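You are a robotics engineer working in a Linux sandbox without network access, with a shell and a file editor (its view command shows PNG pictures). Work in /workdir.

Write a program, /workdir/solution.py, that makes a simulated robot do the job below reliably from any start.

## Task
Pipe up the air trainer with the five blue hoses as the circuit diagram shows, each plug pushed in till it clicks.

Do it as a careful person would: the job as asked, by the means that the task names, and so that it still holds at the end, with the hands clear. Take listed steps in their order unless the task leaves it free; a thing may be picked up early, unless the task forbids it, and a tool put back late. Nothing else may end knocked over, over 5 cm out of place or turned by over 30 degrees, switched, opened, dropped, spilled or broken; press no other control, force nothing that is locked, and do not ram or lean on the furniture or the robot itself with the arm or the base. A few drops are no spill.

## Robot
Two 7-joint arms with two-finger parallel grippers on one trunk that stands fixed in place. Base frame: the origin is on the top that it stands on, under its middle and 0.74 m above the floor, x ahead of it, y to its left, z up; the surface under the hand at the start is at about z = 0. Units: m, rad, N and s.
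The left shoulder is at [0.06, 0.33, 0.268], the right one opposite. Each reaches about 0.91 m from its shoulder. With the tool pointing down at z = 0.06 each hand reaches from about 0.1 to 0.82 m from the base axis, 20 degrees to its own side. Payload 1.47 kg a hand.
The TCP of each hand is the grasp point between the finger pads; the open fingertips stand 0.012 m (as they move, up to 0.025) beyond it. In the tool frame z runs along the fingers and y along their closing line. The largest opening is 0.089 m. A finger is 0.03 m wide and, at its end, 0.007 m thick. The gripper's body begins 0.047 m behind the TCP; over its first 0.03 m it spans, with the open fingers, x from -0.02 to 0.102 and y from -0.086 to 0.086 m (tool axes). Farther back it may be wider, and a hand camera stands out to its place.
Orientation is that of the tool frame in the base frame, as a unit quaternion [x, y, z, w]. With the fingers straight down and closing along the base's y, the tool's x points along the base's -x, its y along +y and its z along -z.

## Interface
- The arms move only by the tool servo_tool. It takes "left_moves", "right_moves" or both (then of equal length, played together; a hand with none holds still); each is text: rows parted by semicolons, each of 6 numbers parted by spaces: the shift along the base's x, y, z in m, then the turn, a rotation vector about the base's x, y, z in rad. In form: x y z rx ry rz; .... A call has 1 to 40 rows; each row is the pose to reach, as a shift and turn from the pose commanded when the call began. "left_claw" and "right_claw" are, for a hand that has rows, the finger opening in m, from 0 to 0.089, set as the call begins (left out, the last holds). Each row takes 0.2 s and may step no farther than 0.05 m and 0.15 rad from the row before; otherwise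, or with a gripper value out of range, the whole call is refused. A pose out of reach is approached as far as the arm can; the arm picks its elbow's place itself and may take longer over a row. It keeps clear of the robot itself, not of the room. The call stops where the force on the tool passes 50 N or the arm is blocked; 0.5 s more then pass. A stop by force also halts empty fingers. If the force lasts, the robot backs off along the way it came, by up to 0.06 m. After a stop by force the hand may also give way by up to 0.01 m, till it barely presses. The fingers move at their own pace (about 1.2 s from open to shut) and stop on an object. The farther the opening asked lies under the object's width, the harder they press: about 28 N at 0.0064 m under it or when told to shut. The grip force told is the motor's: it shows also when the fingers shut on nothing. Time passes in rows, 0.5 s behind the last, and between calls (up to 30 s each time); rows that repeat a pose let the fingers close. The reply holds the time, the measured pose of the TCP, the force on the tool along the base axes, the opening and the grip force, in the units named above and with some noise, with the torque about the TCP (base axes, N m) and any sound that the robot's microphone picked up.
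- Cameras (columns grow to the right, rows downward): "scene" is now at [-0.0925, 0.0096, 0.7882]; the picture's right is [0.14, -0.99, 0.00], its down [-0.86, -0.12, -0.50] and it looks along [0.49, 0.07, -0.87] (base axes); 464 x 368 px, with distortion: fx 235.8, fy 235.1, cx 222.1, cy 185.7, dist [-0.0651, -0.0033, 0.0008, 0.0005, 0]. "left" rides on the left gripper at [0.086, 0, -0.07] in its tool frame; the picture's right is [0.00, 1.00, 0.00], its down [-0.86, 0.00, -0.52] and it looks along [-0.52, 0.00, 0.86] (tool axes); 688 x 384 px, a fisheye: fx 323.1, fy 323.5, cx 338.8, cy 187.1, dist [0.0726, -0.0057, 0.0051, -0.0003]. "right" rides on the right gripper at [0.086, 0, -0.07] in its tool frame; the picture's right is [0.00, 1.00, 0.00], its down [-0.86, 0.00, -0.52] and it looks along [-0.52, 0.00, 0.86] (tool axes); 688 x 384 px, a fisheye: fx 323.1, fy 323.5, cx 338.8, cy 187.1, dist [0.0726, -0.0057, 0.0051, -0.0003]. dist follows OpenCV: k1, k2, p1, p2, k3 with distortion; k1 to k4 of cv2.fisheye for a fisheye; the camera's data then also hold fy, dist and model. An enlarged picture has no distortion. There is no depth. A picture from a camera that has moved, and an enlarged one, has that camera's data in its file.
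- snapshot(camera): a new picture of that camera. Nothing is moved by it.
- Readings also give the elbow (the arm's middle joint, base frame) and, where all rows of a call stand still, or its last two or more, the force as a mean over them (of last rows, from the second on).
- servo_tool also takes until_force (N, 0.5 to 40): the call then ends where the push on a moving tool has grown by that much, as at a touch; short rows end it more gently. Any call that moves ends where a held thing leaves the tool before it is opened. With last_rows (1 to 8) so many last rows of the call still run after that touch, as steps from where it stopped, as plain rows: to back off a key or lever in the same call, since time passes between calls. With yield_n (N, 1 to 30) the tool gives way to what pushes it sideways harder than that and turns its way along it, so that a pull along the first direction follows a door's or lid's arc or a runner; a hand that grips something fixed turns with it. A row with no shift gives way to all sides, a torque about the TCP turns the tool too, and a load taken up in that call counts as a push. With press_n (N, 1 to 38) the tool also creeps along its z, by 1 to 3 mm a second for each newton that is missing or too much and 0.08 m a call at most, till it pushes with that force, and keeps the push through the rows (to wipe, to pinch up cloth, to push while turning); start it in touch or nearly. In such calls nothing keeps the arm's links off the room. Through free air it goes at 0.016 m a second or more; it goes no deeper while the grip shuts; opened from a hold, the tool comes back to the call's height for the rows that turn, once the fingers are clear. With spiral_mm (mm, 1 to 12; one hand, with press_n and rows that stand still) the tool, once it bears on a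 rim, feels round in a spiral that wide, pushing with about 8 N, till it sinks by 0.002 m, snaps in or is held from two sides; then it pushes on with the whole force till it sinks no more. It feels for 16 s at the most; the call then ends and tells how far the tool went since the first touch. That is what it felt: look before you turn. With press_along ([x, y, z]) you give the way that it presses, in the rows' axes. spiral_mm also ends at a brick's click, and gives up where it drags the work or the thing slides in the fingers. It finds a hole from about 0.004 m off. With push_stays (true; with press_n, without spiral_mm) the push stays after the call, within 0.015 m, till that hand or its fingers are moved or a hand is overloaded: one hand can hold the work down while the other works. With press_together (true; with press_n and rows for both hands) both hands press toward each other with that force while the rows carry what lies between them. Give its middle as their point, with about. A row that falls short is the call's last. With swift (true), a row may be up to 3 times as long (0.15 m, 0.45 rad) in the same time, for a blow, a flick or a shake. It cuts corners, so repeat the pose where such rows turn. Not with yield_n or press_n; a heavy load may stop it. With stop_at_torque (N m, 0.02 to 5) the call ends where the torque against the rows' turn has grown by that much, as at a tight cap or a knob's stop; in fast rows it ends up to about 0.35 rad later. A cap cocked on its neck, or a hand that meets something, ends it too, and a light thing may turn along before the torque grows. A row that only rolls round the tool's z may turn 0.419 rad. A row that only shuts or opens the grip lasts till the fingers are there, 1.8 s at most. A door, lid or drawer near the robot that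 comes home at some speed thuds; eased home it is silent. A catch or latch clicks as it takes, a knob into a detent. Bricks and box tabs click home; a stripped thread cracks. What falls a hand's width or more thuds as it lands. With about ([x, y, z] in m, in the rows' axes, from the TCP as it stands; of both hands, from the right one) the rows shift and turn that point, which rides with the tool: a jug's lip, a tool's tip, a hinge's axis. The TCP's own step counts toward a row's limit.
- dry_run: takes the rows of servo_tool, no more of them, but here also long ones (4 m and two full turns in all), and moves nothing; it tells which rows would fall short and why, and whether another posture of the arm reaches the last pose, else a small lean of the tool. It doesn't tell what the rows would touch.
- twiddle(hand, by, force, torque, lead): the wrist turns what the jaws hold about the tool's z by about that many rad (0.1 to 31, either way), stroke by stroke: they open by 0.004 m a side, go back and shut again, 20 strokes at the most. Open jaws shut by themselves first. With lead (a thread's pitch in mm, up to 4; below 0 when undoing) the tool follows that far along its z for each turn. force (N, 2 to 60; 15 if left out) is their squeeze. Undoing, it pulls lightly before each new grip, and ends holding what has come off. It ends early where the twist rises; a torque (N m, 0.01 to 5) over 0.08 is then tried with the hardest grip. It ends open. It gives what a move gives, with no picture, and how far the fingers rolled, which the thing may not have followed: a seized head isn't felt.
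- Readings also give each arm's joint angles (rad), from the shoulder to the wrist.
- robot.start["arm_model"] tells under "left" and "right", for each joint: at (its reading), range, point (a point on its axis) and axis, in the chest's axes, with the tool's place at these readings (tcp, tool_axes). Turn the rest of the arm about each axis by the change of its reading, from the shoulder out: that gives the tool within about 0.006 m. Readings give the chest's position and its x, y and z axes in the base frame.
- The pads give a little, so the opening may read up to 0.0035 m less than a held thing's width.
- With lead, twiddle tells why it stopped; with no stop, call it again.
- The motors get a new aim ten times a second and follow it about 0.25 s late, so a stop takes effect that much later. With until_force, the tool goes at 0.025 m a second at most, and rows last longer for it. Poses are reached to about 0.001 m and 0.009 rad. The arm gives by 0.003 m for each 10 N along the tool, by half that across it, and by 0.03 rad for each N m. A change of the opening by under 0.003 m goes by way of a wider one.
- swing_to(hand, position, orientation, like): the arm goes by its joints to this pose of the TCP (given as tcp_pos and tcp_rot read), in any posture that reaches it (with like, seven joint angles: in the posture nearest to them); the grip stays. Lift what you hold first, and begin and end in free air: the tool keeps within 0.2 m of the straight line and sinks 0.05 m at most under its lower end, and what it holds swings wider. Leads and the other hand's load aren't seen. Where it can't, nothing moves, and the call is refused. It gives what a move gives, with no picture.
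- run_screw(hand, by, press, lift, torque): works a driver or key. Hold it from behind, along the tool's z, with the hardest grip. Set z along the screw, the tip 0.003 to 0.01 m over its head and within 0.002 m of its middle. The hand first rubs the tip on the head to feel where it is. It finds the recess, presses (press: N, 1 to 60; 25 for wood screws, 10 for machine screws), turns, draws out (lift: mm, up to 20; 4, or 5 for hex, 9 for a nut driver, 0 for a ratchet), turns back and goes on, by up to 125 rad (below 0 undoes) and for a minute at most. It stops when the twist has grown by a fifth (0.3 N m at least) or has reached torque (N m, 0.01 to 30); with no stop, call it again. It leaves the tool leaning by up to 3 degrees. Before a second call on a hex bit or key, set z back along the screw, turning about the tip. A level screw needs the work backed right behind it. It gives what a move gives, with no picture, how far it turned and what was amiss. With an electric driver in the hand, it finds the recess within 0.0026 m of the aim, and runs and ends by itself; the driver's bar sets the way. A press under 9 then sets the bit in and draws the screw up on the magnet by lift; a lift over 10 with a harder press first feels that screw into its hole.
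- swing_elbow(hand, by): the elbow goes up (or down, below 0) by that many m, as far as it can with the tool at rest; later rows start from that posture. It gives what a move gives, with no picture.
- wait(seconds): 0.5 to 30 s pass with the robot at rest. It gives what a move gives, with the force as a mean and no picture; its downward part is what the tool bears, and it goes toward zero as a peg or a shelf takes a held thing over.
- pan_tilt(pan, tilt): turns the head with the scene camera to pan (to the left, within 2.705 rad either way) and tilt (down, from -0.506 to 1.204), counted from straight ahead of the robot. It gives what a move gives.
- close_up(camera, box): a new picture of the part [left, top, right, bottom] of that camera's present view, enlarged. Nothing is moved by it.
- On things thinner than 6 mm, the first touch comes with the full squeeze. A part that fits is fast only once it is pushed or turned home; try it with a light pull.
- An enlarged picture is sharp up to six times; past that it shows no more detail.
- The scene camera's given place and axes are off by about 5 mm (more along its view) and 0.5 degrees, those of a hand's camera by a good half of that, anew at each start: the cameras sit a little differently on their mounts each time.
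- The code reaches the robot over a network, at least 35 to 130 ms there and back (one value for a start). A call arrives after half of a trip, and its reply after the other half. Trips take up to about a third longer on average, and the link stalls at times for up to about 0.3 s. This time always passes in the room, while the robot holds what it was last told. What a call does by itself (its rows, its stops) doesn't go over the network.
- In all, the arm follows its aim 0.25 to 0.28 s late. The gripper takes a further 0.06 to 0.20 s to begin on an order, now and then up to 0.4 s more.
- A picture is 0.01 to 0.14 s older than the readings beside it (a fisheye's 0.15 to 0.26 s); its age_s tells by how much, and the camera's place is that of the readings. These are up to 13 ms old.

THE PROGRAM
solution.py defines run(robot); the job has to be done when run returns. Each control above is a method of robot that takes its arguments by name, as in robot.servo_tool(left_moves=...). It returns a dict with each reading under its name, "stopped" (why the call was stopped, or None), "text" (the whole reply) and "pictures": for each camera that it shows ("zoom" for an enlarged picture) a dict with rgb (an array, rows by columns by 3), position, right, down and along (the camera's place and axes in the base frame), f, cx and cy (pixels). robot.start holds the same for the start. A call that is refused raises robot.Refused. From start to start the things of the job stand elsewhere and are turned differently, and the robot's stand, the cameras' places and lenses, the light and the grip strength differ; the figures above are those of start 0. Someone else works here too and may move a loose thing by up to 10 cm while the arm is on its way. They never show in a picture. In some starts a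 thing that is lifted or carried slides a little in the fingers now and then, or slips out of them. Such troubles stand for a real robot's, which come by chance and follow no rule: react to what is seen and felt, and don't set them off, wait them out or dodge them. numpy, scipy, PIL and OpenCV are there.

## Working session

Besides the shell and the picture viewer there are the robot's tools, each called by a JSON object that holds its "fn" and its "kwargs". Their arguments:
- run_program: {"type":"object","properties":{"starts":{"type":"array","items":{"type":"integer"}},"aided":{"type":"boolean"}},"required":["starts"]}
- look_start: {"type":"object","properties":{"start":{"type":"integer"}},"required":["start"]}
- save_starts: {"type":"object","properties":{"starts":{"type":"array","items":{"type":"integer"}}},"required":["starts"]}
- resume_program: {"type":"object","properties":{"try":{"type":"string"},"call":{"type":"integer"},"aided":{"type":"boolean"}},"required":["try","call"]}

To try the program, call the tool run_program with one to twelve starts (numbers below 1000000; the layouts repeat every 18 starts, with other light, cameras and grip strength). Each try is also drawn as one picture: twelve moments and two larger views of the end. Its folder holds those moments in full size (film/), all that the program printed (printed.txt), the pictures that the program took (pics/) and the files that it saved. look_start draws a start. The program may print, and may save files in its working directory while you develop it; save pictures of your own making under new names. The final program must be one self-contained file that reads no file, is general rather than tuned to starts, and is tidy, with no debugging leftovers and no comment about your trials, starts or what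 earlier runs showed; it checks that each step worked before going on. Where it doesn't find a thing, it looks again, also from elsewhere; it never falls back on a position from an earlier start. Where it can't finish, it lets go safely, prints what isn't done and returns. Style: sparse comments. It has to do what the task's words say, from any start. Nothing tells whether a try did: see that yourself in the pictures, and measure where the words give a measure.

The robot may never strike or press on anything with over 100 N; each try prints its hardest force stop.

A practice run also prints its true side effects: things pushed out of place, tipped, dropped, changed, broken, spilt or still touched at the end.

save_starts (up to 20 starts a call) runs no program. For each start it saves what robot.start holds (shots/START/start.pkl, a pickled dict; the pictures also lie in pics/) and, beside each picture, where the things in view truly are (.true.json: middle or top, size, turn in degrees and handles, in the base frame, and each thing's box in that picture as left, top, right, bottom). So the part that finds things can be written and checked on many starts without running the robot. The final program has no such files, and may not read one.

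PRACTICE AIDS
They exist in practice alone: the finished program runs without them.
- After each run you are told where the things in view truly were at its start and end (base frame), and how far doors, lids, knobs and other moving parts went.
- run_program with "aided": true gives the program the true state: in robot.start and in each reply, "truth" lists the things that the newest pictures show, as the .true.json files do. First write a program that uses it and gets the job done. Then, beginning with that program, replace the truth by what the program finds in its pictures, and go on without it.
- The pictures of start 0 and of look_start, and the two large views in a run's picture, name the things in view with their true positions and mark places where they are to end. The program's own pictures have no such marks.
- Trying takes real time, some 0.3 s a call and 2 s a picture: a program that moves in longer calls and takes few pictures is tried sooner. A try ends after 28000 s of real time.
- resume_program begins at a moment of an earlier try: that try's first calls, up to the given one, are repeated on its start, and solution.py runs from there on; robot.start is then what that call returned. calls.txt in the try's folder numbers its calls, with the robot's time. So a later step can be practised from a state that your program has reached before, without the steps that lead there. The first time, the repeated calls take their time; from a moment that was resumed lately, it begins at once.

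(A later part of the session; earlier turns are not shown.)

```bash
cd /workdir && cat src/e_job.py | head -420
```

```text
# ---------------------------------------------------------------- the job

# The plug in the tool's frame: across the fingers by its nut, or sticking out of them by its sleeve.
BY_NUT = pose(np.diag([1.0, -1, -1]), [-0.0155, 0, FINGER_END + 0.0006 - PLUG_R])
BY_SLEEVE = pose(turn([0, 0.35 - np.pi / 2, 0]) @ BY_NUT[:3, :3], [0.006, 0, FINGER_END]) @ flat_pose(0.0055, 0, 0)
SEATED_Z = PORT_Z + NUT
FLAT = np.array([1.0, 1.0, 0.0])
TRIES = 4


def tool_for(plug, grip):
    return plug @ inverse(grip)


def backed(tool, by):
    return shifted(tool, -by * tool[:3, 2])


def upright(point, z, camera_side):
    """The tool that holds a plug by its sleeve, tip down, over point."""
    return tool_for(pose(axes(heading(camera_side), -UP), [point[0], point[1], z]), BY_SLEEVE)


def pointing_down(point, z, camera_side):
    """The tool with its fingers' ends at height z over point."""
    return pose(axes(-UP, heading(camera_side)), [point[0], point[1], z + FINGER_END])


def corners(frame, half):
    return carry(frame, [[a * half[0], b * half[1], 0] for a in (-1, 1) for b in (-1, 1)])


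def around(frame, size):
    return frame[:3, 3] + size * np.vstack([np.eye(3), -np.eye(3)])


def fan(middle, step, count):
    return [middle + step * k for k in sorted(range(-count, count + 1), key=abs)]


class Loose:
    """A plug that lies on the table, with the course of its hose."""

    def __init__(self, tones, plug):
        self.tones, self.plug, self.course = tones, plug, tones.follow(plug)
        self.whole = abs(len(self.course) * TRACE_STEP - HOSE_LENGTH) < 0.02
        along, beside = np.arange(0.002, 0.032, 0.002), np.arange(0.0105, 0.019, 0.002)
        self.hemmed = (tones.clutter(plug, along, [*beside, *-beside])
                       or tones.clutter(plug, along, [-0.005, 0, 0.005], ["hose"]))

    def pinches(self, places):
        """(cost, tool, plug) for pinching the tube at these distances, with the plug as if the tube ran straight."""
        for place, flip, lean in itertools.product(places, (0, np.pi), (0, 0.3, -0.3, 0.55, -0.55)):
            i = round(place / TRACE_STEP)
            if i + 2 < len(self.course):
                tube = flat_pose(*self.course[i, :2], bearing(self.course[i - 2] - self.course[i + 2]))
                tool = (shifted(tube, UP * (0.0003 + 0.003 * abs(lean))) @ flat_pose(0, 0, flip)
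                        @ pose(turn([0, lean, 0]), [0, 0, 0])
                        @ pose(BY_NUT[:3, :3], [-0.012 * np.sign(lean), 0, FINGER_END]))
                xs = np.linspace(-1, 1, 11) * (0.008 if lean else 0.015)
                crowded = self.tones.clutter(tube, xs, [-0.014, -0.011, -0.008, 0.008, 0.011, 0.014])
                cost = 3 * crowded + 6 * abs(lean) + (not self.whole) + 10 * abs(place - places[0])
                yield cost, tool, tube @ flat_pose(place + SLEEVE, 0, 0)


class Job:
    def __init__(self, robot):
        self.robot, self.readings = robot, robot.start
        self.room = Room(find_table(View(robot.start["pictures"]["scene"])))
        self.arms = {name: Arm(self, name) for name in SIDES}
        self.arms["left"].other, self.arms["right"].other = self.arms["right"], self.arms["left"]
        self.wiring, self.ports, self.plugged = [], {}, set()
        self.strewn = {name: np.zeros((0, 3)) for name in SIDES}
        self.stock = dict.fromkeys(SIDES, 1)
        self.anchor, self.loose_end = None, None
        self.missed = []

    def call(self, tool, **arguments):
        try:
            reply = getattr(self.robot, tool)(**arguments)
        except self.robot.Refused as refusal:
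            dbg("refused", tool, refusal)
            raise Trouble(f"{tool} was refused: {refusal}") from None
        dbg_reply(self, tool, reply)
        if "left_tcp_pos" in reply:
            self.readings = reply
        return reply

    def home(self, arm):
        y = min(0.40, self.room.left - 0.15) if arm.side > 0 else -0.42
        return pose(axes(-UP, [0, -arm.side, 0]), [0.30, y, 0.40])

    def park(self, arm):
        home = self.home(arm)
        if gap(arm.pose, home)[0] > 0.01:
            arm.travel(home, *[shifted(home, [x, y * arm.side, z]) for z in (0, 0.12) for x in (0, -0.08, 0.1)
                               for y in (0.07, 0.14)])

    # -------- looking round

    def scene_zoom(self, points):
        wide = View(self.call("snapshot", camera="scene")["pictures"]["scene"])
        uv = wide.project(points)
        box = np.clip([uv.min(0), uv.max(0)], 0, wide.rgb.shape[1::-1]).astype(int)
        return View(self.call("close_up", camera="scene", box=box.ravel().tolist())["pictures"]["zoom"])

    def clear_view(self):
        for arm in self.arms.values():
            here = arm.pose
            arm.go(shifted(here, [min(0.38 - here[0, 3], 0), 0, 0.40 - here[2, 3]]), claw=0.0)
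            self.park(arm)
        self.call("pan_tilt", pan=0.0, tilt=1.0)

    def survey(self):
        self.clear_view()
        self.room = Room(find_table(View(self.call("snapshot", camera="scene")["pictures"]["scene"])))
        room = self.room
        middle = (room.left + room.right) / 2
        view = self.scene_zoom(corners(flat_pose(0.28, middle, 0, PORT_Z), (0.22, 0.26)))
        room.board = find_board(view, (0.28, middle))
        guess = flat_pose(room.far - 0.23, middle, 0)
        view = self.scene_zoom(corners(diagram_face(guess), (0.19, 0.3)))
        room.card, self.wiring = read_diagram(view, guess)
        self.calibrate()
        self.ports = dict(zip(PORTS, port_points(room.board)))

    def face(self, arm, spot, offset, top, margin=0.02):
        """Brings the hand's camera to spot + offset, so that spot shows clear of the fingers."""
        far = np.linalg.norm(offset)
        arm.travel(*[looking_from(spot + offset + heading(side) * aside, spot - heading(side) * 0.2 * far,
                                  heading(side)) for side in fan(top, 0.4, 5) for aside in (0, 0.06)], margin=margin)

    def calibrate(self):
        middle = self.room.board[:3, 3] + UP * PORT_Z
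        sightings = []
        for arm in self.arms.values():
            out = bearing(middle - arm.chain.shoulder)
            for aside, height, swing in ((0.1, 0.27, 1.7), (0.0, 0.21, 0.0), (-0.1, 0.25, -1.5)):
                self.face(arm, middle, np.array([0, aside * arm.side, height]), out + swing * arm.side)
                view = arm.look(corners(shifted(self.room.board, UP * PORT_Z), (0.1, 0.16)))
                sightings.append((arm.name, arm.pose, view.picture, sight_ports(view, self.room.board)))
            self.park(arm)
        self.room.board, mounts, miss = fit_survey([s for s in sightings if s[3]], self.room.board)
        dbg("survey", [len(s[3]) for s in sightings], self.room.board[:2, 3], bearing(self.room.board[:3, 0]), miss)
        for name, mount in mounts.items():
            self.arms[name].mount = mount

    def loose_in(self, tones, spot, half):
        room = self.room
        found = [Loose(tones, plug) for plug in tones.plugs(spot, half)
                 if room.off_board(plug[:3, 3]) > 0 and room.off_edge(plug[:3, 3]) > -0.03]
        return [loose for loose in found if len(loose.course) > 5]

    def scan(self, arm, x=0.28, inward=0.22):
        """The plugs that lie on the arm's side of the table; notes where hoses take up room there."""
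        y = (self.room.left if arm.side > 0 else self.room.right) - arm.side * inward
        top = UP[[0, 2, 1]] * arm.side
        eye = np.array([x, y, 0.38])
        arm.travel(*[looking_from(eye + [dx, 0, 0], eye * FLAT + [dx, 0, 0], top) for dx in (0, 0.05, 0.1)])
        tones = Tones(arm.look())
        found = self.loose_in(tones, (x + 0.05, y), (0.4, 0.28))
        sheet = Sheet(tones.view, flat_pose(x + 0.05, y, 0, HOSE_R), (0.4, 0.26), 0.003)
        blue = sheet.points[sheet.seen & (tones.read("hose", sheet.points) > 0.7)]
        blue = blue[(self.room.off_edge(blue) > 0) & (self.room.off_board(blue) > 0.02)]
        self.strewn[arm.name] = np.vstack([blue, *[carry(loose.plug, [[-0.01, 0, 0], [TIP, 0, 0]]) for loose in found]])
        self.stock[arm.name] = len(found)
        dbg("scan", arm.name, len(blue), [(l.plug[:2, 3], round(np.degrees(bearing(l.plug[:3, 0]))), len(l.course), int(l.hemmed)) for l in found])
        return found

    def elbow_room(self, points):
        """How far points on the table lie from hoses, furniture and edges."""
        room = self.room
        hoses = cKDTree(np.vstack([[[9, 9, 9]], *self.strewn.values()])).query(points)[0]
        feet = [np.linalg.norm((points - foot) * FLAT, axis=-1) - 0.07
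                for foot in ([-0.02, 0, 0], *[arm.chain.shoulder for arm in self.arms.values()])]
        return np.min([hoses, room.off_board(points), room.off_card(points), room.off_edge(points) - 0.03, *feet], axis=0)

    def forget(self, loose):
        """Frees the room of a hose that is lifted."""
        own = cKDTree(np.vstack([loose.course, carry(loose.plug, [[0, 0, 0], [TIP, 0, 0]])]))
        self.strewn = {name: points[own.query(points)[0] > 0.012] for name, points in self.strewn.items()}

    # -------- handling

    def reaches(self, arm, tool, margin=0.008):
        """Whether the hand can come down onto tool along its fingers."""
        joints = arm.posture(backed(tool, 0.08), margin, with_other=False)
        return joints is not None and arm.trace([tool], joints, margin, with_other=False) is not None

    def pickable(self, arm, plug, margin=0.008):
        return self.reaches(arm, tool_for(plug, BY_NUT), margin)

    def untried(self, tool):
        return all(gap(tool, other)[0] > 0.008 or gap(tool, other)[1] > 0.2 for other in self.missed)

    def close_on(self, arm, tool, plug, least):
        """Comes down onto a hose that lies on the table and grips it."""
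        arm.go(backed(tool, 0.015), rest=2)
        arm.move(tool, until_force=8, rest=1)
        short = gap(arm.pose, tool)[0]
        width = arm.grip(0.0) if short < 0.005 else 0.0
        dbg("picked", width, short, carry(inverse(tool), arm.pose[:3, 3]) * 1000)
        if not least < width < 0.0135:
            self.missed.append(tool)
            raise Trouble(f"the {arm.name} fingers missed the hose")
        arm.held = inverse(tool) @ plug

    def pick(self, arm, found):
        """Grips one of the plugs found by its nut; False if none lies ready for that."""
        for loose in sorted(found, key=lambda loose: (loose.hemmed, not loose.whole)):
            tool = tool_for(loose.plug, BY_NUT)
            if not self.untried(tool) or not self.reaches(arm, tool):
                continue
            arm.travel(backed(tool, 0.08))
            arm.move(backed(tool, 0.08), claw=0.024, rest=1)
            seen = [near for near in self.loose_in(Tones(arm.look(around(loose.plug, 0.07))), tool[:3, 3], (0.05, 0.05))
                    if gap(near.plug, loose.plug)[0] < 0.012 and gap(near.plug, loose.plug)[1] < 0.4]
            dbg("pick", arm.name, loose.plug[:2, 3], [(n.plug[:2, 3], np.degrees(bearing(n.plug[:3, 0])), n.hemmed) for n in seen])
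            if seen and not seen[0].hemmed:
                self.close_on(arm, tool_for(seen[0].plug, BY_NUT), seen[0].plug, 0.008)
                self.forget(loose)
                return True
            self.missed.append(tool)
            if not seen:
                raise Trouble("the plug is no longer where it was seen")
        return False

    def pinch(self, arm, found, places):
        """Grips the tube of one of the hoses found and lifts it a little."""
        options = [(*option, loose) for loose in found for option in loose.pinches(places)]
        for cost, tool, plug, loose in sorted(options, key=lambda option: option[0]):
            if self.untried(tool) and self.reaches(arm, tool, 0.003):
                dbg("pinch", arm.name, tool[:3, 3], tool[:3, 2], cost, gap(tool, plug)[0])
                arm.travel(backed(tool, 0.08))
                arm.move(backed(tool, 0.08), claw=0.016)
                self.close_on(arm, tool, plug, 0.0015)
                self.forget(loose)
                return arm.go(backed(tool, 0.06), step=0.02)
        raise Trouble("no hose lies within reach")

    def lift(self, arm, height):
        """Raises the fingers to height, and away from the table's edges."""
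        room, here = self.room, arm.pose[:3, 3]
        to = np.clip(here, [0.22, room.right + 0.15, height + FINGER_END], [0.55, room.left - 0.15, 1])
        arm.glide(shifted(arm.pose, UP * min(to[2] - here[2], 0.08)), shifted(arm.pose, to - here), step=0.03)

    def let_go(self, arm):
        arm.held = arm.leash = None
        arm.grip(0.03)
        arm.move(shifted(arm.pose, UP * 0.02), until_force=8)
        arm.move(backed(arm.pose, 0.08))
        arm.move(claw=0.0)

    def lay_out(self, arm):
        """Trails a hose that the hand holds into a free lane, so that its plugs lie ready."""
        place = max(abs(arm.held[0, 3]) - SLEEVE, 0)
        hang, across = max(place, HOSE_LENGTH - place) + 0.015, place > 0.05
        self.lift(arm, hang + 0.03)
        room, lanes = self.room, []
        for x, out, way in itertools.product(np.arange(0.2, 0.66, 0.03), np.arange(0.24, 0.52, 0.03),
                                             np.arange(0, 2 * np.pi, np.pi / 6)):
            start = np.array([x, room.board[1, 3] + arm.side * out, 0])
            wide = heading(way + np.pi / 2) * (0.04 if across else 0.01)
            lanes.append((way, [start + heading(way) * ahead + wide * side
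                                for ahead in np.linspace(-0.02, hang * 0.8, 6) for side in (-1, 0, 1)]))
        free = self.elbow_room(np.array([lane for _, lane in lanes]))
        score = np.minimum(free[:, :6].min(1), 0.07) + 0.5 * np.minimum(free.min(1), 0.04)
        for i in np.argsort(-score)[:400]:
            way, lane = lanes[i]
            if not all(self.pickable(arm, flat_pose(*spot[:2], way + np.pi, PLUG_R), 0.02) for spot in lane[0:6:2]):
                continue
            for side in (way + np.pi / 2, way - np.pi / 2) if across else (way,):
                start = lane[1] + heading(way) * 0.02
                top, touch = (pointing_down(start, hang + more, side) for more in (0.05, -0.03))
                end = pointing_down(start + heading(way) * hang * 0.85, 0.03, side)
                path = [touch, shifted(between(touch, end, 0.6), UP * 0.02), end]
                joints = arm.posture(top, 0.015)
                if joints is not None and arm.trace([*path, shifted(end, -UP * 0.03), top], joints, 0.005) is not None:
                    dbg("lane", start, np.degrees(way), score[i])
                    arm.travel(top)
                    arm.move(rest=5)
                    arm.go(*path, step=0.02)
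                    return self.set_down(arm)
        raise Trouble("there is no room to lay the hose")

    def lay_beside(self, arm):
        """Lays the end of the half-plugged hose that the hand holds beside the trainer."""
        anchor, out = self.ports[self.anchor], 0.27 - abs(arm.held[0, 3])
        arm.leash = anchor + UP * 0.04
        for _, way in itertools.chain(self.landings(arm, [self.anchor]), self.landings(arm.other, [self.anchor])):
            side = way if arm.held[0, 0] > 0 else way + np.pi
            path = [pointing_down(anchor + heading(way) * far, z, side)
                    for far, z in ((out - 0.05, 0.17), (out, 0.1), (out, 0.035))]
            joints = arm.posture(path[0], 0.01)
            if joints is not None and arm.trace(path, joints) is not None:
                arm.go(shifted(arm.pose, UP * max(0.15 - arm.pose[2, 3], 0)), step=0.02)
                arm.travel(path[0])
                arm.go(*path, step=0.02)
                self.loose_end = anchor * FLAT + heading(way) * 0.26
                return self.set_down(arm)
        raise Trouble("there is no room to lay the hose's loose end")

    def set_down(self, arm):
        arm.move(shifted(arm.pose, UP * (FINGER_END + 0.003 - arm.pose[2, 3])), until_force=4, step=0.004)
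        self.let_go(arm)

    def meeting(self, giver, spots, ways):
        """A plug's pose at which one hand can take it from the other."""
        taker = giver.other
        for way in ways:
            for spot in spots:
                plug = pose(turn(UP * way) @ turn([0, 0.52, 0]), spot)
                taken, given = tool_for(plug, BY_SLEEVE), tool_for(plug, BY_NUT)
                wanted = ((giver, given), (giver, backed(given, 0.08)), (taker, taken), (taker, backed(taken, 0.07)))
                if all(arm.posture(tool, 0.02, with_other=False) is not None for arm, tool in wanted):
                    return plug
        raise Trouble("there is no room to pass the plug")

    def hand_over(self, giver, plug):
        taker = giver.other
        giver.travel(tool_for(plug, BY_NUT))
        taker.travel(backed(tool_for(plug, BY_SLEEVE), 0.07))
        plug = giver.pose @ BY_NUT
        taker.move(backed(tool_for(plug, BY_SLEEVE), 0.07), claw=0.03, rest=2)
        views = [arm.look(around(plug, 0.035)) for arm in (giver, taker)]
        seen, score = fit_held(views, plug)
        dbg_held(self, "before", views, plug, seen, score)
        tool = tool_for(seen, BY_SLEEVE)
        taker.go(backed(tool, 0.03), rest=2)
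        taker.go(tool, until_force=6, rest=1)
        width = taker.grip(0.0)
        dbg("taken", width, carry(inverse(tool), taker.pose[:3, 3]) * 1000)
        if not 0.008 < width < 0.0135:
            raise Trouble("the second hand missed the plug")
        taker.held, taker.leash, giver.held, giver.leash = BY_SLEEVE, giver.leash, None, None
        giver.grip(0.03)
        giver.go(backed(giver.pose, 0.08))
        giver.move(claw=0.0)
        self.park(giver)

    def insert(self, arm, name, camera_side):
        port = self.ports[name]
        hover, home = (upright(port, z, camera_side) for z in (PORT_Z + TIP + 0.008, SEATED_Z - 0.006))
        arm.go(hover, rest=2)
        arm.settle_on(hover)
        dbg_held(self, "hover", [arm.look(around(arm.pose @ BY_SLEEVE, 0.045))], arm.pose @ BY_SLEEVE, arm.pose @ BY_SLEEVE, 0)
        heard = arm.move(home, until_force=14, step=0.004)["text"]
        dbg("pushed", name, (arm.pose @ BY_SLEEVE)[:3, 3] - port)
        if "snap" in heard:
            arm.move(shifted(arm.pose, -UP * 0.008), until_force=12, step=0.002)
        else:
            heard = arm.move(rest=3, press_n=22, spiral_mm=4, press_along=[0, 0, -1])["text"]
        dbg("insert", name, "snap" in heard, (arm.pose @ BY_SLEEVE)[:3, 3] - port, arm.reading("ft_force"))
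        if "snap" not in heard:
            arm.move(shifted(arm.pose, UP * 0.03), until_force=8)
            raise Trouble(f"the plug did not click into {name}")
        self.plugged.add(name)
        self.anchor = name if self.anchor is None else None
        arm.held = arm.leash = None
        arm.grip(0.024)
        arm.go(shifted(arm.pose, UP * 0.1), until_force=8)
        arm.go(shifted(arm.pose, UP * 0.06), claw=0.0)

    def landings(self, arm, names):
        """Ports, and ways in which a hose from there can trail off the board for the arm to pick up its end."""
        options = []
        for name, way in itertools.product(names, arm.side * np.arange(0.5, 2.8, 0.1)):
            strip = self.ports[name] * FLAT + heading(way) * np.array([[0.22], [0.25], [0.29]])
            off = self.room.off_board(strip[0])
            if off > 0.03:
                options.append((min(self.elbow_room(strip).min(), 0.06) + 0.2 * min(off, 0.1), name, way, strip))
        for score, name, way, strip in sorted(options, key=lambda option: -option[0]):
            if all(self.pickable(arm, flat_pose(*spot[:2], way, PLUG_R), 0.015) for spot in strip[:2]):
                dbg("landing", name, way, score)
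                yield name, way

    def fetch(self, giver):
        """Picks up a plug of a hose on the giver's side; False if none lies there."""
        for _ in range(4):
            found = self.scan(giver) or self.scan(giver, 0.5, 0.3)
            if not found:
                return False
            if self.pick(giver, found):
                self.stock[giver.name] -= 2
                return True
            self.pinch(giver, found, fan(HOSE_LENGTH / 2, TRACE_STEP, 27))
            self.lay_out(giver)
        raise Trouble("no plug came to lie ready")

    def first_end(self, pair):
        middle = np.mean([PORTS[name][1] for name in pair])
        for giver in sorted(self.arms.values(), key=lambda arm: (self.stock[arm.name] <= 0, arm.side * middle)):
            taker = giver.other
            self.scan(taker)
            self.park(taker)
            if self.fetch(giver):
                break
            self.park(giver)
        else:
            raise Trouble("no loose hose is in view")
        self.lift(giver, HOSE_LENGTH + 0.04)
        for name, way in itertools.chain(self.landings(taker, pair), self.landings(giver, pair)):
            port = self.ports[name]
            path = [upright(port + heading(way) * out, z, way + np.pi)
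                    for out, z in ((0.2, 0.42), (0.2, 0.27), (0.2, 0.23), (0.07, 0.15), (0, 0.13))]
            joints = taker.posture(path[0], 0.01, with_other=False)
            if joints is not None and taker.trace(path, joints, with_other=False) is not None:
                break
        else:
            raise Trouble("there is no room for the hose's loose end")
        y = np.clip(self.room.board[1, 3] + giver.side * 0.25, -0.25, 0.25)
        spots = [[x, y - giver.side * inward, z] for z in (0.5, 0.44) for inward in (0, 0.05, 0.1) for x in (0.33, 0.38)]
        self.hand_over(giver, self.meeting(giver, spots, fan(giver.side * 1.4, 0.3, 2)))
        taker.travel(shifted(path[0], UP * 0.08), shifted(path[0], UP * 0.04), path[0])
        taker.go(*path[:2], rest=4)
        taker.go(*path[2:], step=0.02)
        self.loose_end = port * FLAT + heading(way) * 0.26
        self.insert(taker, name, way + np.pi)

    def find_loose_end(self):
```

```bash
cd /workdir && sed -n 420,500p src/e_job.py; cat src/c_board.py src/d_plugs.py
```

```text
    def find_loose_end(self):
        """The half-plugged hose's other end, and the arm on its side."""
        anchor, middle = self.ports[self.anchor] * FLAT, self.room.board[1, 3]
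        way = bearing(self.loose_end - anchor)
        for look, height in ((way, 0.3), (way + 1.2, 0.36), (way - 1.2, 0.36), (way + np.pi, 0.36)):
            spot = anchor + heading(look) * 0.19
            arm = self.arms["left" if spot[1] > middle else "right"]
            self.park(arm.other)
            self.face(arm, spot, UP * height, look - arm.side * np.pi / 2)
            found = [loose for loose in self.loose_in(Tones(arm.look()), spot, (0.25, 0.25))
                     if self.room.off_board(loose.course).min() == 0]
            if found:
                loose = min(found, key=lambda loose: np.linalg.norm(loose.plug[:3, 3] - self.loose_end))
                dbg("loose end", len(found), np.linalg.norm((loose.plug[:3, 3] - anchor)[:2]), wrap(bearing(loose.plug[:3, 0]) - way))
                return loose, self.arms["left" if loose.plug[1, 3] > middle else "right"]
        raise Trouble("the hose's loose end is not in view")

    def second_end(self, name):
        anchor, port = self.ports[self.anchor], self.ports[name]
        for _ in range(3):
            loose, giver = self.find_loose_end()
            taker = giver.other
            self.park(taker)
            if self.pick(giver, [loose]):
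                break
            self.pinch(giver, [loose], np.arange(0.03, 0.13, 0.01))
            self.lay_beside(giver)
        else:
            raise Trouble("the hose's loose end did not come to lie ready")
        way = bearing(loose.plug[:3, 3] - anchor)
        giver.go(shifted(giver.pose, UP * 0.12 - heading(way) * 0.02), step=0.03)
        giver.leash = anchor + UP * 0.04
        spots = [anchor * FLAT + heading(way) * out + UP * 0.22 for out in (0.18, 0.14, 0.1)]
        self.hand_over(giver, self.meeting(giver, spots, fan(way, 0.3, 3)))
        for side in fan(bearing(self.room.board[:3, 0]), 0.3, 8):
            above, seated = (upright(port, z, side) for z in (0.19, SEATED_Z))
            joints = taker.posture(above, 0.015)
            if joints is not None and taker.trace([seated], joints, 0.005, board_top=0.04) is not None:
                break
        else:
            raise Trouble(f"{name} is out of reach")
        taker.travel(above)
        self.insert(taker, name, side)

    def recover(self):
        """Puts down what is held and brings both hands clear."""
        for arm in sorted(self.arms.values(), key=lambda arm: arm.held is not None):
            if arm.held is not None and arm.width > 0.0015:
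                self.lay_out(arm) if self.anchor is None else self.lay_beside(arm)
            elif gap(arm.pose, self.home(arm))[0] > 0.01:
                self.let_go(arm)
            self.park(arm)

    def connect(self, pair):
        for attempt in range(TRIES):
            try:
                if attempt:
                    self.recover()
                if not self.plugged & set(pair):
                    self.first_end(pair)
                for name in set(pair) - self.plugged:
                    self.second_end(name)
                return
            except Trouble as trouble:
                dbg("TROUBLE", trouble)
                print(f"{' - '.join(pair)}: {trouble}")
        raise Trouble("too many tries failed")


# ---------------------------------------------------------------- table, trainer and diagram

LAYOUT = np.array(list(PORTS.values()))
DIAGRAM_SCALE, DIAGRAM_MIDDLE = 1.08, 0.143


def blueness(rgb):
    rgb = np.asarray(rgb, np.float32)
    return (rgb[..., 2] - rgb[..., 0]) / (rgb[..., 2] + rgb[..., 0] + 30)


def greenness(rgb):
    rgb = np.asarray(rgb, np.float32)
    return (2 * rgb[..., 1] - rgb[..., 0] - rgb[..., 2]) / (rgb.sum(-1) + 30)


def peaks(score, floor, size):
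    top = (score == cv2.dilate(score, np.ones((size, size), np.uint8))) & (score > floor)
    cells = np.argwhere(top)
    return cells[np.argsort(-score[top])][:, ::-1]


def find_table(view):
    """The green top's near, far, right and left edges."""
    sheet = Sheet(view, flat_pose(0.35, 0, 0), (0.6, 0.9), 0.004)
    green = cv2.GaussianBlur(greenness(sheet.rgb), (0, 0), 1)
    level = np.percentile(green[sheet.seen], [20, 90]).mean()
    mask = ndimage.binary_opening((green > level) & sheet.seen, iterations=3)
    points = sheet.points[mask]
    if len(points) < 5000:
        raise Trouble("the table is not in view")
    return (*np.percentile(points[:, 0], [0.2, 99.8]), *np.percentile(points[:, 1], [0.2, 99.8]))


def find_rings(sheet, hole, rim, floor):
    """The middles of blue rings round a hole that is not blue."""
    blue = blueness(sheet.rgb)
    reach = int(rim[1] / sheet.cell) + 1
    y, x = np.mgrid[-reach:reach + 1, -reach:reach + 1] * sheet.cell
    radius, sector = np.hypot(x, y), np.floor(np.arctan2(y, x) / (np.pi / 3)) % 6

    def mean(mask):
        return cv2.filter2D(blue, -1, (mask / mask.sum()).astype(np.float32))

    arcs = [mean((radius > rim[0]) & (radius < rim[1]) & (sector == k)) for k in range(6)]
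    score = (np.min(arcs, axis=0) - mean(radius < hole)) * sheet.seen
    return peaks(score.astype(np.float32), floor, 2 * reach + 1)[:30]


def match_layout(found, tolerance, scales=(0.95, 1.05)):
    """Matches 2-D points with the ports: {port index: point index}, and their similarity."""
    points, model = found @ [1, 1j], LAYOUT @ [1, 1j]
    best = (0, None, None)
    for i, j in itertools.permutations(range(len(points)), 2):
        for a, b in itertools.combinations(range(len(model)), 2):
            factor = (points[j] - points[i]) / (model[b] - model[a])
            if scales[0] < abs(factor) < scales[1] and abs(model[b] - model[a]) > 0.09:
                offset = points[i] - factor * model[a]
                misses = np.abs((factor * model + offset)[:, None] - points)
                score = np.maximum(1 - (misses.min(1) / tolerance) ** 2, 0).sum()
                if score > best[0]:
                    pairs = {k: int(row.argmin()) for k, row in enumerate(misses) if row.min() < tolerance}
                    best = (score, pairs, (offset, factor))
    return best[1] or {}, best[2]


def port_points(board):
    return carry(board, np.column_stack([LAYOUT, np.full(len(LAYOUT), PORT_Z)]))


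def find_board(view, around, half=(0.26, 0.36), least=7):
    """The trainer's rough pose, or None."""
    sheet = Sheet(view, flat_pose(*around, 0, PORT_Z), half, 0.0008)
    rings = sheet.point(find_rings(sheet, 0.0028, (0.0042, 0.0068), 0.03))
    pairs, fit = match_layout(rings[:, :2], 0.006)
    if len(pairs) < least:
        return None
    return flat_pose(fit[0].real, fit[0].imag, np.angle(fit[1]))


def centre_hole(view, guess):
    """The middle of a port's mouth near guess, or None if its rim is not seen whole."""
    blue = blueness(view.rgb)
    spokes = np.array([heading(a) for a in np.linspace(0, 2 * np.pi, 36, endpoint=False)])
    radii = np.arange(0.0015, 0.0065, 0.0001)
    design = np.column_stack([spokes[:, :2], np.ones(len(spokes))])
    middle = np.array(guess, float)
    for _ in range(4):
        profile = sample(blue, view.project(middle + spokes[:, None] * radii[:, None]))
        rise = np.maximum(np.gradient(profile, axis=1), 0) ** 2 + 1e-12
        rim = rise @ radii / rise.sum(1)
        fit = np.linalg.lstsq(design, rim, rcond=None)[0]
        middle[:2] += fit[:2]
    round_enough = np.std(design @ fit - rim) < 0.0004 and 0.0034 < fit[2] < 0.0048
    return middle if round_enough and view.sees(middle, 6) else None


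def sight_ports(view, board):
    """{port index: pixel} for the open ports in a hand camera's view."""
    sheet = Sheet(view, shifted(board, UP * PORT_Z), BOARD_HALF + 0.03, 0.0006)
    rings = sheet.point(find_rings(sheet, 0.0028, (0.0044, 0.0066), 0.05))
    pairs, _ = match_layout(rings[:, :2], 0.003)
    holes = {k: centre_hole(view, rings[i]) for k, i in pairs.items()}
    expected = port_points(board)
    return {k: view.project(hole) for k, hole in holes.items()
            if hole is not None and np.linalg.norm(hole - expected[k]) < 0.03}


def fit_survey(sightings, board):
    """The trainer's pose and both hand cameras' mounts, from (hand, tool, picture, pixels) sightings."""
    def unpack(x):
        return flat_pose(*x[:3]), dict(zip(SIDES, x[3:].reshape(2, 6)))

    def misses(x):
        frame, mounts = unpack(x)
        ports = port_points(frame)
        seen = [(View(picture, tool @ lens(mounts[hand])).project(ports[list(pixels)]) - list(pixels.values()))
                / picture["f"] for hand, tool, picture, pixels in sightings]
        return np.concatenate([np.concatenate(seen).ravel(), x[3:] * 0.2]) * 1000

    start = np.concatenate([board[:2, 3], [bearing(board[:3, 0])], np.zeros(12)])
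    fit = least_squares(misses, start, loss="soft_l1", x_scale=1e-3)
    return *unpack(fit.x), np.median(np.abs(fit.fun))


def diagram_face(card):
    """The drawing's frame, laid out like the trainer's: x up the card, y to the left."""
    return card @ pose(turn([0, CARD_LEAN - np.pi / 2, 0]), [0, 0, 0]) @ flat_pose(DIAGRAM_MIDDLE, 0, 0)


def read_diagram(view, guess):
    """The card's pose and the pairs of ports that its lines join, or None."""
    sheet = Sheet(view, diagram_face(guess), (0.24, 0.36), 0.0008)
    cells = find_rings(sheet, 0.006, (0.0088, 0.013), 0.02)
    pairs, _ = match_layout((cells - sheet.middle) * sheet.cell, 0.012, (0.85, 1.35))
    if len(pairs) < 8:
        return None
    pixels = view.project(sheet.point(cells[list(pairs.values())]))
    drawn = np.column_stack([LAYOUT * DIAGRAM_SCALE, np.zeros(len(LAYOUT))])

    def misses(x):
        return (view.project(carry(diagram_face(flat_pose(*x)), drawn[list(pairs)])) - pixels).ravel()

    card = flat_pose(*least_squares(misses, [*guess[:2, 3], 0], loss="soft_l1").x)
    sheet = Sheet(view, diagram_face(card), (0.125, 0.185), 0.0006)
    blue = cv2.GaussianBlur(blueness(sheet.rgb), (0, 0), 1)
    paper, ink = np.percentile(blue, [50, 99])
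    circles = sheet.cell_of(carry(sheet.frame, drawn))
    apart = np.linalg.norm(sheet.cell_of(sheet.points)[..., None, :] - circles, axis=-1) * sheet.cell
    for share in (0.5, 0.35, 0.65):
        lines, count = ndimage.label((blue > paper + share * (ink - paper)) & (apart.min(-1) > 0.016),
                                     np.ones((3, 3)))
        ends = [np.flatnonzero(apart[lines == k].min(0) < 0.018) for k in range(1, count + 1)]
        joined = [pair for pair in ends if len(pair) == 2]
        if sorted(k for pair in joined for k in pair) == list(range(len(PORTS))):
            return card, [tuple(list(PORTS)[k] for k in pair) for pair in joined]
    return None


# ---------------------------------------------------------------- plugs and hoses

def ramp(value, low, high):
    return np.clip((value - low) / (high - low), 0, 1)


def surface(stations, radii, across=7):
    """Samples of a round part: place along the axis, across the line of sight and toward the eye."""
    side = np.linspace(-0.92, 0.92, across)
    return np.array([[x, r * s, r * np.sqrt(1 - s * s)] for x, r in zip(stations, radii) for s in side])


SHAPES = {
    "sleeve": surface(np.linspace(-0.0195, -0.0005, 11), [0.004, 0.0055] + [PLUG_R] * 9),
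    "metal": surface(np.linspace(0.0005, 0.0195, 11), [0.0054] * 4 + [0.0028] * 7, 5),
    "hose": surface(np.linspace(-0.028, -0.021, 5), [0.0013] * 5, 3),
}


class Tones:
    """How much each pixel of a view looks like a plug's sleeve, its metal or a hose."""

    def __init__(self, view):
        self.view = view
        rgb = view.rgb.astype(np.float32)
        green, light = cv2.GaussianBlur(greenness(rgb), (0, 0), 0.8), rgb.mean(-1)
        table = green > 0.75 * np.percentile(green, 90)
        shade = (cv2.GaussianBlur(light * table, (0, 0), 30) + 0.01 * np.median(light[table])) / (
            cv2.GaussianBlur(table.astype(np.float32), (0, 0), 30) + 0.01)
        hose = ramp(blueness(rgb) - np.median(blueness(rgb[table])), 0.08, 0.36)
        green /= np.median(green[table])
        sleeve = ramp(green, 0.8, 0.3) * ramp(light / shade, 0.9, 0.55) * (1 - hose)
        metal = ramp(green, 0.9, 0.35) * ramp(light / shade, 0.42, 0.68) * (1 - hose)
        self.maps = {"sleeve": sleeve, "metal": metal, "hose": hose}

    def read(self, what, points):
        return sample(self.maps[what], self.view.project(points))

    def match(self, centres, ways):
        """For plugs at centres that point along ways: how well sleeve, metal and hose fit."""
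        across = np.cross(ways, self.view.eye - centres)
        across /= np.linalg.norm(across, axis=-1, keepdims=True)
        basis = np.stack([ways, across, np.cross(across, ways)], -2)
        return np.array([self.read(what, centres[..., None, :] + shape @ basis).mean(-1)
                         for what, shape in SHAPES.items()])

    def refine(self, plug):
        """The best fit of a lying plug near plug, or None if it is poor."""
        def parts(x):
            return self.match(np.array([x[0], x[1], PLUG_R]), heading(x[2]))

        start = np.array([*plug[:2, 3], bearing(plug[:3, 0])])
        simplex = start + np.vstack([np.zeros(3), np.diag([0.002, 0.002, 0.15])])
        best = minimize(lambda x: -parts(x) @ [2, 1, 0.4], start, method="Nelder-Mead",
                        options={"initial_simplex": simplex, "xatol": 1e-4, "fatol": 1e-4}).x
        plug = flat_pose(*best, PLUG_R)
        beside = [self.read("sleeve", carry(plug, [[x, y, 0] for x in (-0.015, -0.01, -0.005)])).mean()
                  for y in (-0.011, 0.011)]
        return plug if np.all(parts(best) > [0.6, 0.2, 0.35]) and min(beside) < 0.5 else None

    def plugs(self, around, half):
        """The plugs that lie within half of around."""
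        sheet = Sheet(self.view, flat_pose(*around[:2], 0, PLUG_R), half, 0.001)
        dark, hose = (self.read(what, sheet.points).astype(np.float32) * sheet.seen for what in ("sleeve", "hose"))
        blobs = cv2.GaussianBlur(dark, (0, 0), 4) - cv2.GaussianBlur(dark, (0, 0), 12)
        near_hose = cv2.dilate(hose, np.ones((37, 37), np.uint8)) > 0.6
        bulky = cv2.dilate(cv2.erode(cv2.blur(dark, (5, 5)), np.ones((21, 21))), np.ones((29, 29))) > 0.3
        ways = np.array([heading(a) for a in np.linspace(-np.pi, np.pi, 36, endpoint=False)])
        found = []
        for spot in sheet.point(peaks(blobs * near_hose * ~bulky, 0.25, 11)[:30]):
            centres = spot + ways * SLEEVE / 2
            fits = np.prod(self.match(centres, ways), axis=0)
            best = np.argmax(fits)
            plug = self.refine(flat_pose(*centres[best, :2], bearing(ways[best]))) if fits[best] > 0.02 else None
            if plug is not None and all(gap(plug, other)[0] > 0.008 for other in found):
                found.append(plug)
        return found

    def follow(self, plug):
        """The course of the hose behind a lying plug, a point every TRACE_STEP."""
        course = [carry(plug, [-SLEEVE, 0, HOSE_R - PLUG_R])]
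        angle, bends = bearing(-plug[:3, 0]), np.linspace(-0.6, 0.6, 25)
        reach = np.linspace(0.003, 0.012, 4)[:, None]
        while len(course) * TRACE_STEP < 1.2 * HOSE_LENGTH:
            ways = np.array([heading(angle + bend) for bend in bends])
            blue = self.read("hose", course[-1] + ways[:, None] * reach)
            best = np.argmax(blue.mean(1) - 0.4 * bends ** 2)
            if blue[best].max() < 0.4 or not self.view.sees(course[-1]):
                break
            angle += bends[best]
            course.append(course[-1] + ways[best] * TRACE_STEP)
        return np.array(course)

    def clutter(self, frame, xs, ys, kinds=SHAPES):
        """Whether anything shows at these places of a frame."""
        points = carry(frame, [[x, y, 0] for x in xs for y in ys])
        return max(self.read(what, points).max() for what in kinds) > 0.7


def rim(x, radius, side):
    """Points on the upper (side 1) or lower arc of a circle round the plug's axis."""
    return [[x, radius * np.sin(a), side * radius * np.cos(a)] for a in np.linspace(-0.8, 0.8, 7)]


def outline_score(view, plugs):
    """How well the ends of sleeve and tip fall on edges, for plug poses seen from above their axis."""
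    facing = np.sign(carry(inverse(plugs[0]), view.eye)[0])
    rims = [(1.0, rim(TIP, 0.002, -facing)), (1.0, rim(0, PLUG_R, 1)), (1.0, rim(-SLEEVE, 0.0043, facing)),
            (0.7 * (facing < 0), rim(-SLEEVE, HOSE_R, 1))]
    rims += [(-0.5, rim(x, PLUG_R, 1)) for x in (-0.002, -0.004, -0.007, -0.010)]
    weights, points = map(np.array, zip(*rims))
    points = np.einsum("nij,rpj->nrpi", plugs[:, :3, :3], points) + plugs[:, None, None, :3, 3]
    blur = 0.00015 * view.focal[0] / np.linalg.norm(plugs[0, :3, 3] - view.eye)
    tone = cv2.GaussianBlur(np.log(view.rgb.astype(np.float32) + 12), (0, 0), blur)
    edge = np.linalg.norm(np.gradient(tone, axis=0), axis=-1) * blur
    return sample(edge / (edge + 0.08), view.project(points)).mean(-1) @ weights


def pitched(plug, moves):
    """The plug moved within its x-z plane by rows of (x, z, pitch)."""
    frames = np.tile(np.eye(4), (len(moves), 1, 1))
    frames[:, :3, :3] = Rotation.from_rotvec(moves[:, 2:] * [0, 1, 0]).as_matrix()
    frames[:, [0, 2], 3] = moves[:, :2]
    return plug @ frames


def fit_held(views, plug):
    """Where a plug really sits between flat fingers that should hold it at plug, and the fit's score."""
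    best, reach = np.zeros(3), np.array([0.006, 0.005, 0.25])
    for count in (27, 11, 9):
        steps = np.linspace(-1, 1, count)
        moves = best + np.array(list(itertools.product(steps, repeat=3))) * reach
        score = sum(outline_score(view, pitched(plug, moves)) for view in views)
        score -= ((moves / [0.012, 0.012, 0.6]) ** 2).sum(1)
        best, reach = moves[np.argmax(score)], reach * 3 / count
    return pitched(plug, best[None])[0], score.max() / len(views)
```

```bash
cd /workdir && cat sim0.py t4.py t3.py pic.py mont.py; ls runs; nproc; cat runs/019*start17/log.txt | tail -20
```

```text
import pickle,time,json,glob
for f in sorted(glob.glob('src/[a-e]_*.py')): exec(open(f).read())
class R: pass
def truth(s):
    T={}
    out=[]
    for c in ('scene','left','right'):
        for t in json.load(open(f'shots/{s}/pics/000_{c}.true.json'))['things']:
            if not any(o['name']==t['name'] and o['centre']==t['centre'] for o in out): out.append(t)
    return out
def setup(s):
    r=R(); r.start=pickle.load(open(f'shots/{s}/start.pkl','rb'))
    job=Job(r); m=job.room; job.readings=dict(r.start)
    th=truth(s)
    b=[t for t in th if t['name']=='air trainer']
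    c=[t for t in th if t['name']=='circuit diagram']
    mid=(m.left+m.right)/2
    m.board=flat_pose(*b[0]['centre'][:2],wrap(np.radians(b[0]['yaw']+90))) if b else find_board(View(r.start['pictures']['scene']),(0.3,mid),least=4)
    m.card=flat_pose(c[0]['centre'][0]-0.0945,c[0]['centre'][1],0) if c else flat_pose(m.far-0.23,mid,0)
    for a in job.arms.values(): put(a,job.home(a))
    return job,th
def put(a,T,q=None):
    q=a.chain.posture(T) if q is None else q
    a.job.readings[a.name+'_joint angles']=q; a.job.readings[a.name+'_tcp_pos']=T[:3,3]; a.job.readings[a.name+'_tcp_rot']=Rotation.from_matrix(T[:3,:3]).as_quat()

from PIL import Image
from pic import pic
import re,os
def load(path):
    path=path[:-4]; d=json.load(open(path+'.json')); d['rgb']=np.asarray(Image.open(path+'.png').convert('RGB')); return d
def hovers(pattern):
    for d in sorted(glob.glob(f'runs/{pattern}')):
        run=os.path.basename(d)
        for l in open(d+'/log.txt'):
            m=re.match(r'#(\d+) pick (\w+) \[(\S+) (\S+)\]',l)
            if m: yield run,int(m[1]),np.array([float(m[3]),float(m[4])])
exec(open('sim0.py').read())
def dbg(*a): print('  ',*[np.round(x,3) if isinstance(x,(np.ndarray,float)) else x for x in a if not isinstance(x,list)])
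from PIL import Image
import os
def load(path):
    d=json.load(open(path+'.json')); d['rgb']=np.asarray(Image.open(path+'.png').convert('RGB')); return d
def mv(self,*frames,claw=None,**o):
    if frames:
        q=self.joints
        for f in subdivide([self.pose,*frames]):
            q=self.chain.solve(f,q)
            if q is None: raise Trouble('unreachable')
        put(self,frames[-1],q)
    if claw is not None: self.job.readings[self.name+'_grip_width']=max(claw,0.004)
    return {'stopped':None,'text':''}
Arm.move=mv
Arm.swing=lambda self,t,q: put(self,t,q) or True
for s in (7,17):
    job,th=setup(s); d=f'runs/011_start{s}'
    sv=pickle.load(open(d+'/survey.pkl','rb')); job.room=Room(sv['table']); job.room.board=sv['board']; job.room.card=sv['card']
    job.ports=dict(zip(PORTS,port_points(job.room.board)))
    pics=sorted(p[:-4] for p in glob.glob(d+'/pics/*.png') if 'left' in p or 'right' in p)
    P={'left':load(pics[-4]),'right':load(pics[-2])}
    Arm.look=lambda self,points=None: View(P[self.name])
    print('start',s)
    for arm in job.arms.values():
        found=job.scan(arm); keep=dict(job.strewn)
        for l in found:
            ok=job.pickable(arm,l.plug)
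            print(arm.name,l.plug[:2,3].round(3),round(np.degrees(bearing(l.plug[:3,0]))),'hemmed' if l.hemmed else '','pickable' if ok else '')
            if not ok:
                t=time.time()
                try:
                    job.pinch(arm,[l],fan(HOSE_LENGTH/2,0.005,27)); job.lay_out(arm)
                except Trouble as e: print('   TROUBLE',e)
                print('   t',round(time.time()-t,1)); job.strewn=dict(keep)
                put(arm,job.home(arm))
        put(arm,job.home(arm))
exec(open('sim0.py').read())
S=270
def P(p): return (int((0.8-p[1])*S),int((0.85-p[0])*S))
tiles=[]
for s in range(18):
    job,th=setup(s); m=job.room
    im=np.full((int(1.0*S),int(1.6*S),3),255,np.uint8)
    def poly(c,col): cv2.polylines(im,[np.array([P(p) for p in c])],True,col,1,cv2.LINE_AA)
    for g in np.arange(-0.8,0.9,0.2): poly([[g,-1],[g,1]],(230,230,230)); poly([[-1,g],[1,g]],(230,230,230))
    poly([[m.near,m.left],[m.far,m.left],[m.far,m.right],[m.near,m.right]],(0,150,0))
    if m.board is not None: poly(corners(m.board,BOARD_HALF)[[0,1,3,2]],(0,0,0))
    poly(carry(m.card,[[0,-.21,0],[0,.21,0]]),(0,0,0))
    for arm in job.arms.values(): cv2.circle(im,P(arm.chain.shoulder),int(.06*S),(128,128,128),-1)
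    for t in th:
        if t['name']=='air hose' and 'corners' in t: poly(t['corners'],(255,0,0))
        if t['name']=='hose plug': cv2.circle(im,P(t['centre']),2,(0,0,255),-1)
    cv2.putText(im,str(s),(4,16),0,0.5,(0,0,0))
    tiles.append(im)
cv2.imwrite('tmp/a.png',np.vstack([np.hstack(tiles[i:i+3]) for i in range(0,18,3)]))
import sys,glob,os
# pic.py run call : the picture file taken at that call
def pic(run,call):
    n=[l.split() for l in open(f'runs/{run}/calls.txt') if l.strip()]
    k=[int(l[0]) for l in n if l[-1] in('snapshot','close_up')]
    fs=sorted(f for f in glob.glob(f'runs/{run}/pics/*.png') if not os.path.basename(f).startswith('000'))
    return fs[max(i for i,c in enumerate(k) if c<=call)]
if __name__=='__main__':
    a=sys.argv[1:]
    print(' '.join(pic(x.split(':')[0],int(c)) for x in a for c in x.split(':')[1].split(',')))
import sys,cv2,numpy as np
# mont.py cols width files...
cols,w=int(sys.argv[1]),int(sys.argv[2])
ims=[]
for f in sys.argv[3:]:
    im=cv2.imread(f); im=cv2.resize(im,(w,int(im.shape[0]*w/im.shape[1])),interpolation=cv2.INTER_AREA)
    cv2.putText(im,'/'.join(f.split('/')[1::2]),(4,14),0,0.45,(0,255,255)); ims.append(im)
rows=[]
for i in range(0,len(ims),cols):
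    r=ims[i:i+cols]; h=max(x.shape[0] for x in r)
    r=[np.pad(x,((0,h-x.shape[0]),(0,0),(0,0))) for x in r]+[np.zeros((h,w,3),np.uint8)]*(cols-len(r))
    rows.append(np.hstack(r))
cv2.imwrite('tmp/a.png',np.vstack(rows))
002_start1
003_start0
004_start0
005_start0
006_start0
007_start0
008_start0
008_start7
009_start0
009_start7
010_start0
011_start1
011_start17
011_start2
011_start7
012_start0
013_start0
014_start0
015_start0
016_start0
017_start0
018_start0
018_start1
018_start7
019_start0
019_start1
019_start12
019_start17
019_start5
019_start7
020_start0
021_start0
022_start0
023_start0
2
#95 landing button valve P -2.6 0.0268
#95 landing button valve P -2.7 0.0131
#95 TROUBLE there is no room for the hose's loose end
#96 lane [0.35 -0.3137 0.] 300. 0.0738
#108 scan left 260 (([0.2318 0.5482], -165, 69, 1), ([0.1547 0.5237], -159, 69, 0), ([0.1687 0.4906], -157, 69, 0), ([0.2413 0.5134], -165, 69, 1))
#112 scan right 422 (([0.4947 -0.5619], -60, 66, 0), ([0.4553 -0.3074], 96, 69, 0), ([0.4915 -0.3047], 91, 69, 0), ([0.1319 -0.4478], -164, 70, 0), ([0.124 -0.4123], -165, 70, 0))
#116 pick right [0.4947 -0.5619] (([0.4934 -0.5598], -57.3209, False))
#119 picked 0.012 0.0006 [-0.4267 0.526 -0.1]
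#120 landing supply P2 0.8 0.08
#120 landing supply P2 0.7 0.0787
#120 landing supply P2 0.6 0.0602
#120 landing button valve P 2.5 0.0429
#120 landing supply P2 0.5 0.0297
#120 landing button valve P 2.6 0.0268
#120 landing button valve P 2.7 0.0131
#120 landing button valve P -2.5 0.0429
#120 landing button valve P -2.6 0.0268
#120 landing button valve P -2.7 0.0131
#120 TROUBLE there is no room for the hose's loose end
#120 GIVE UP too many tries failed
```

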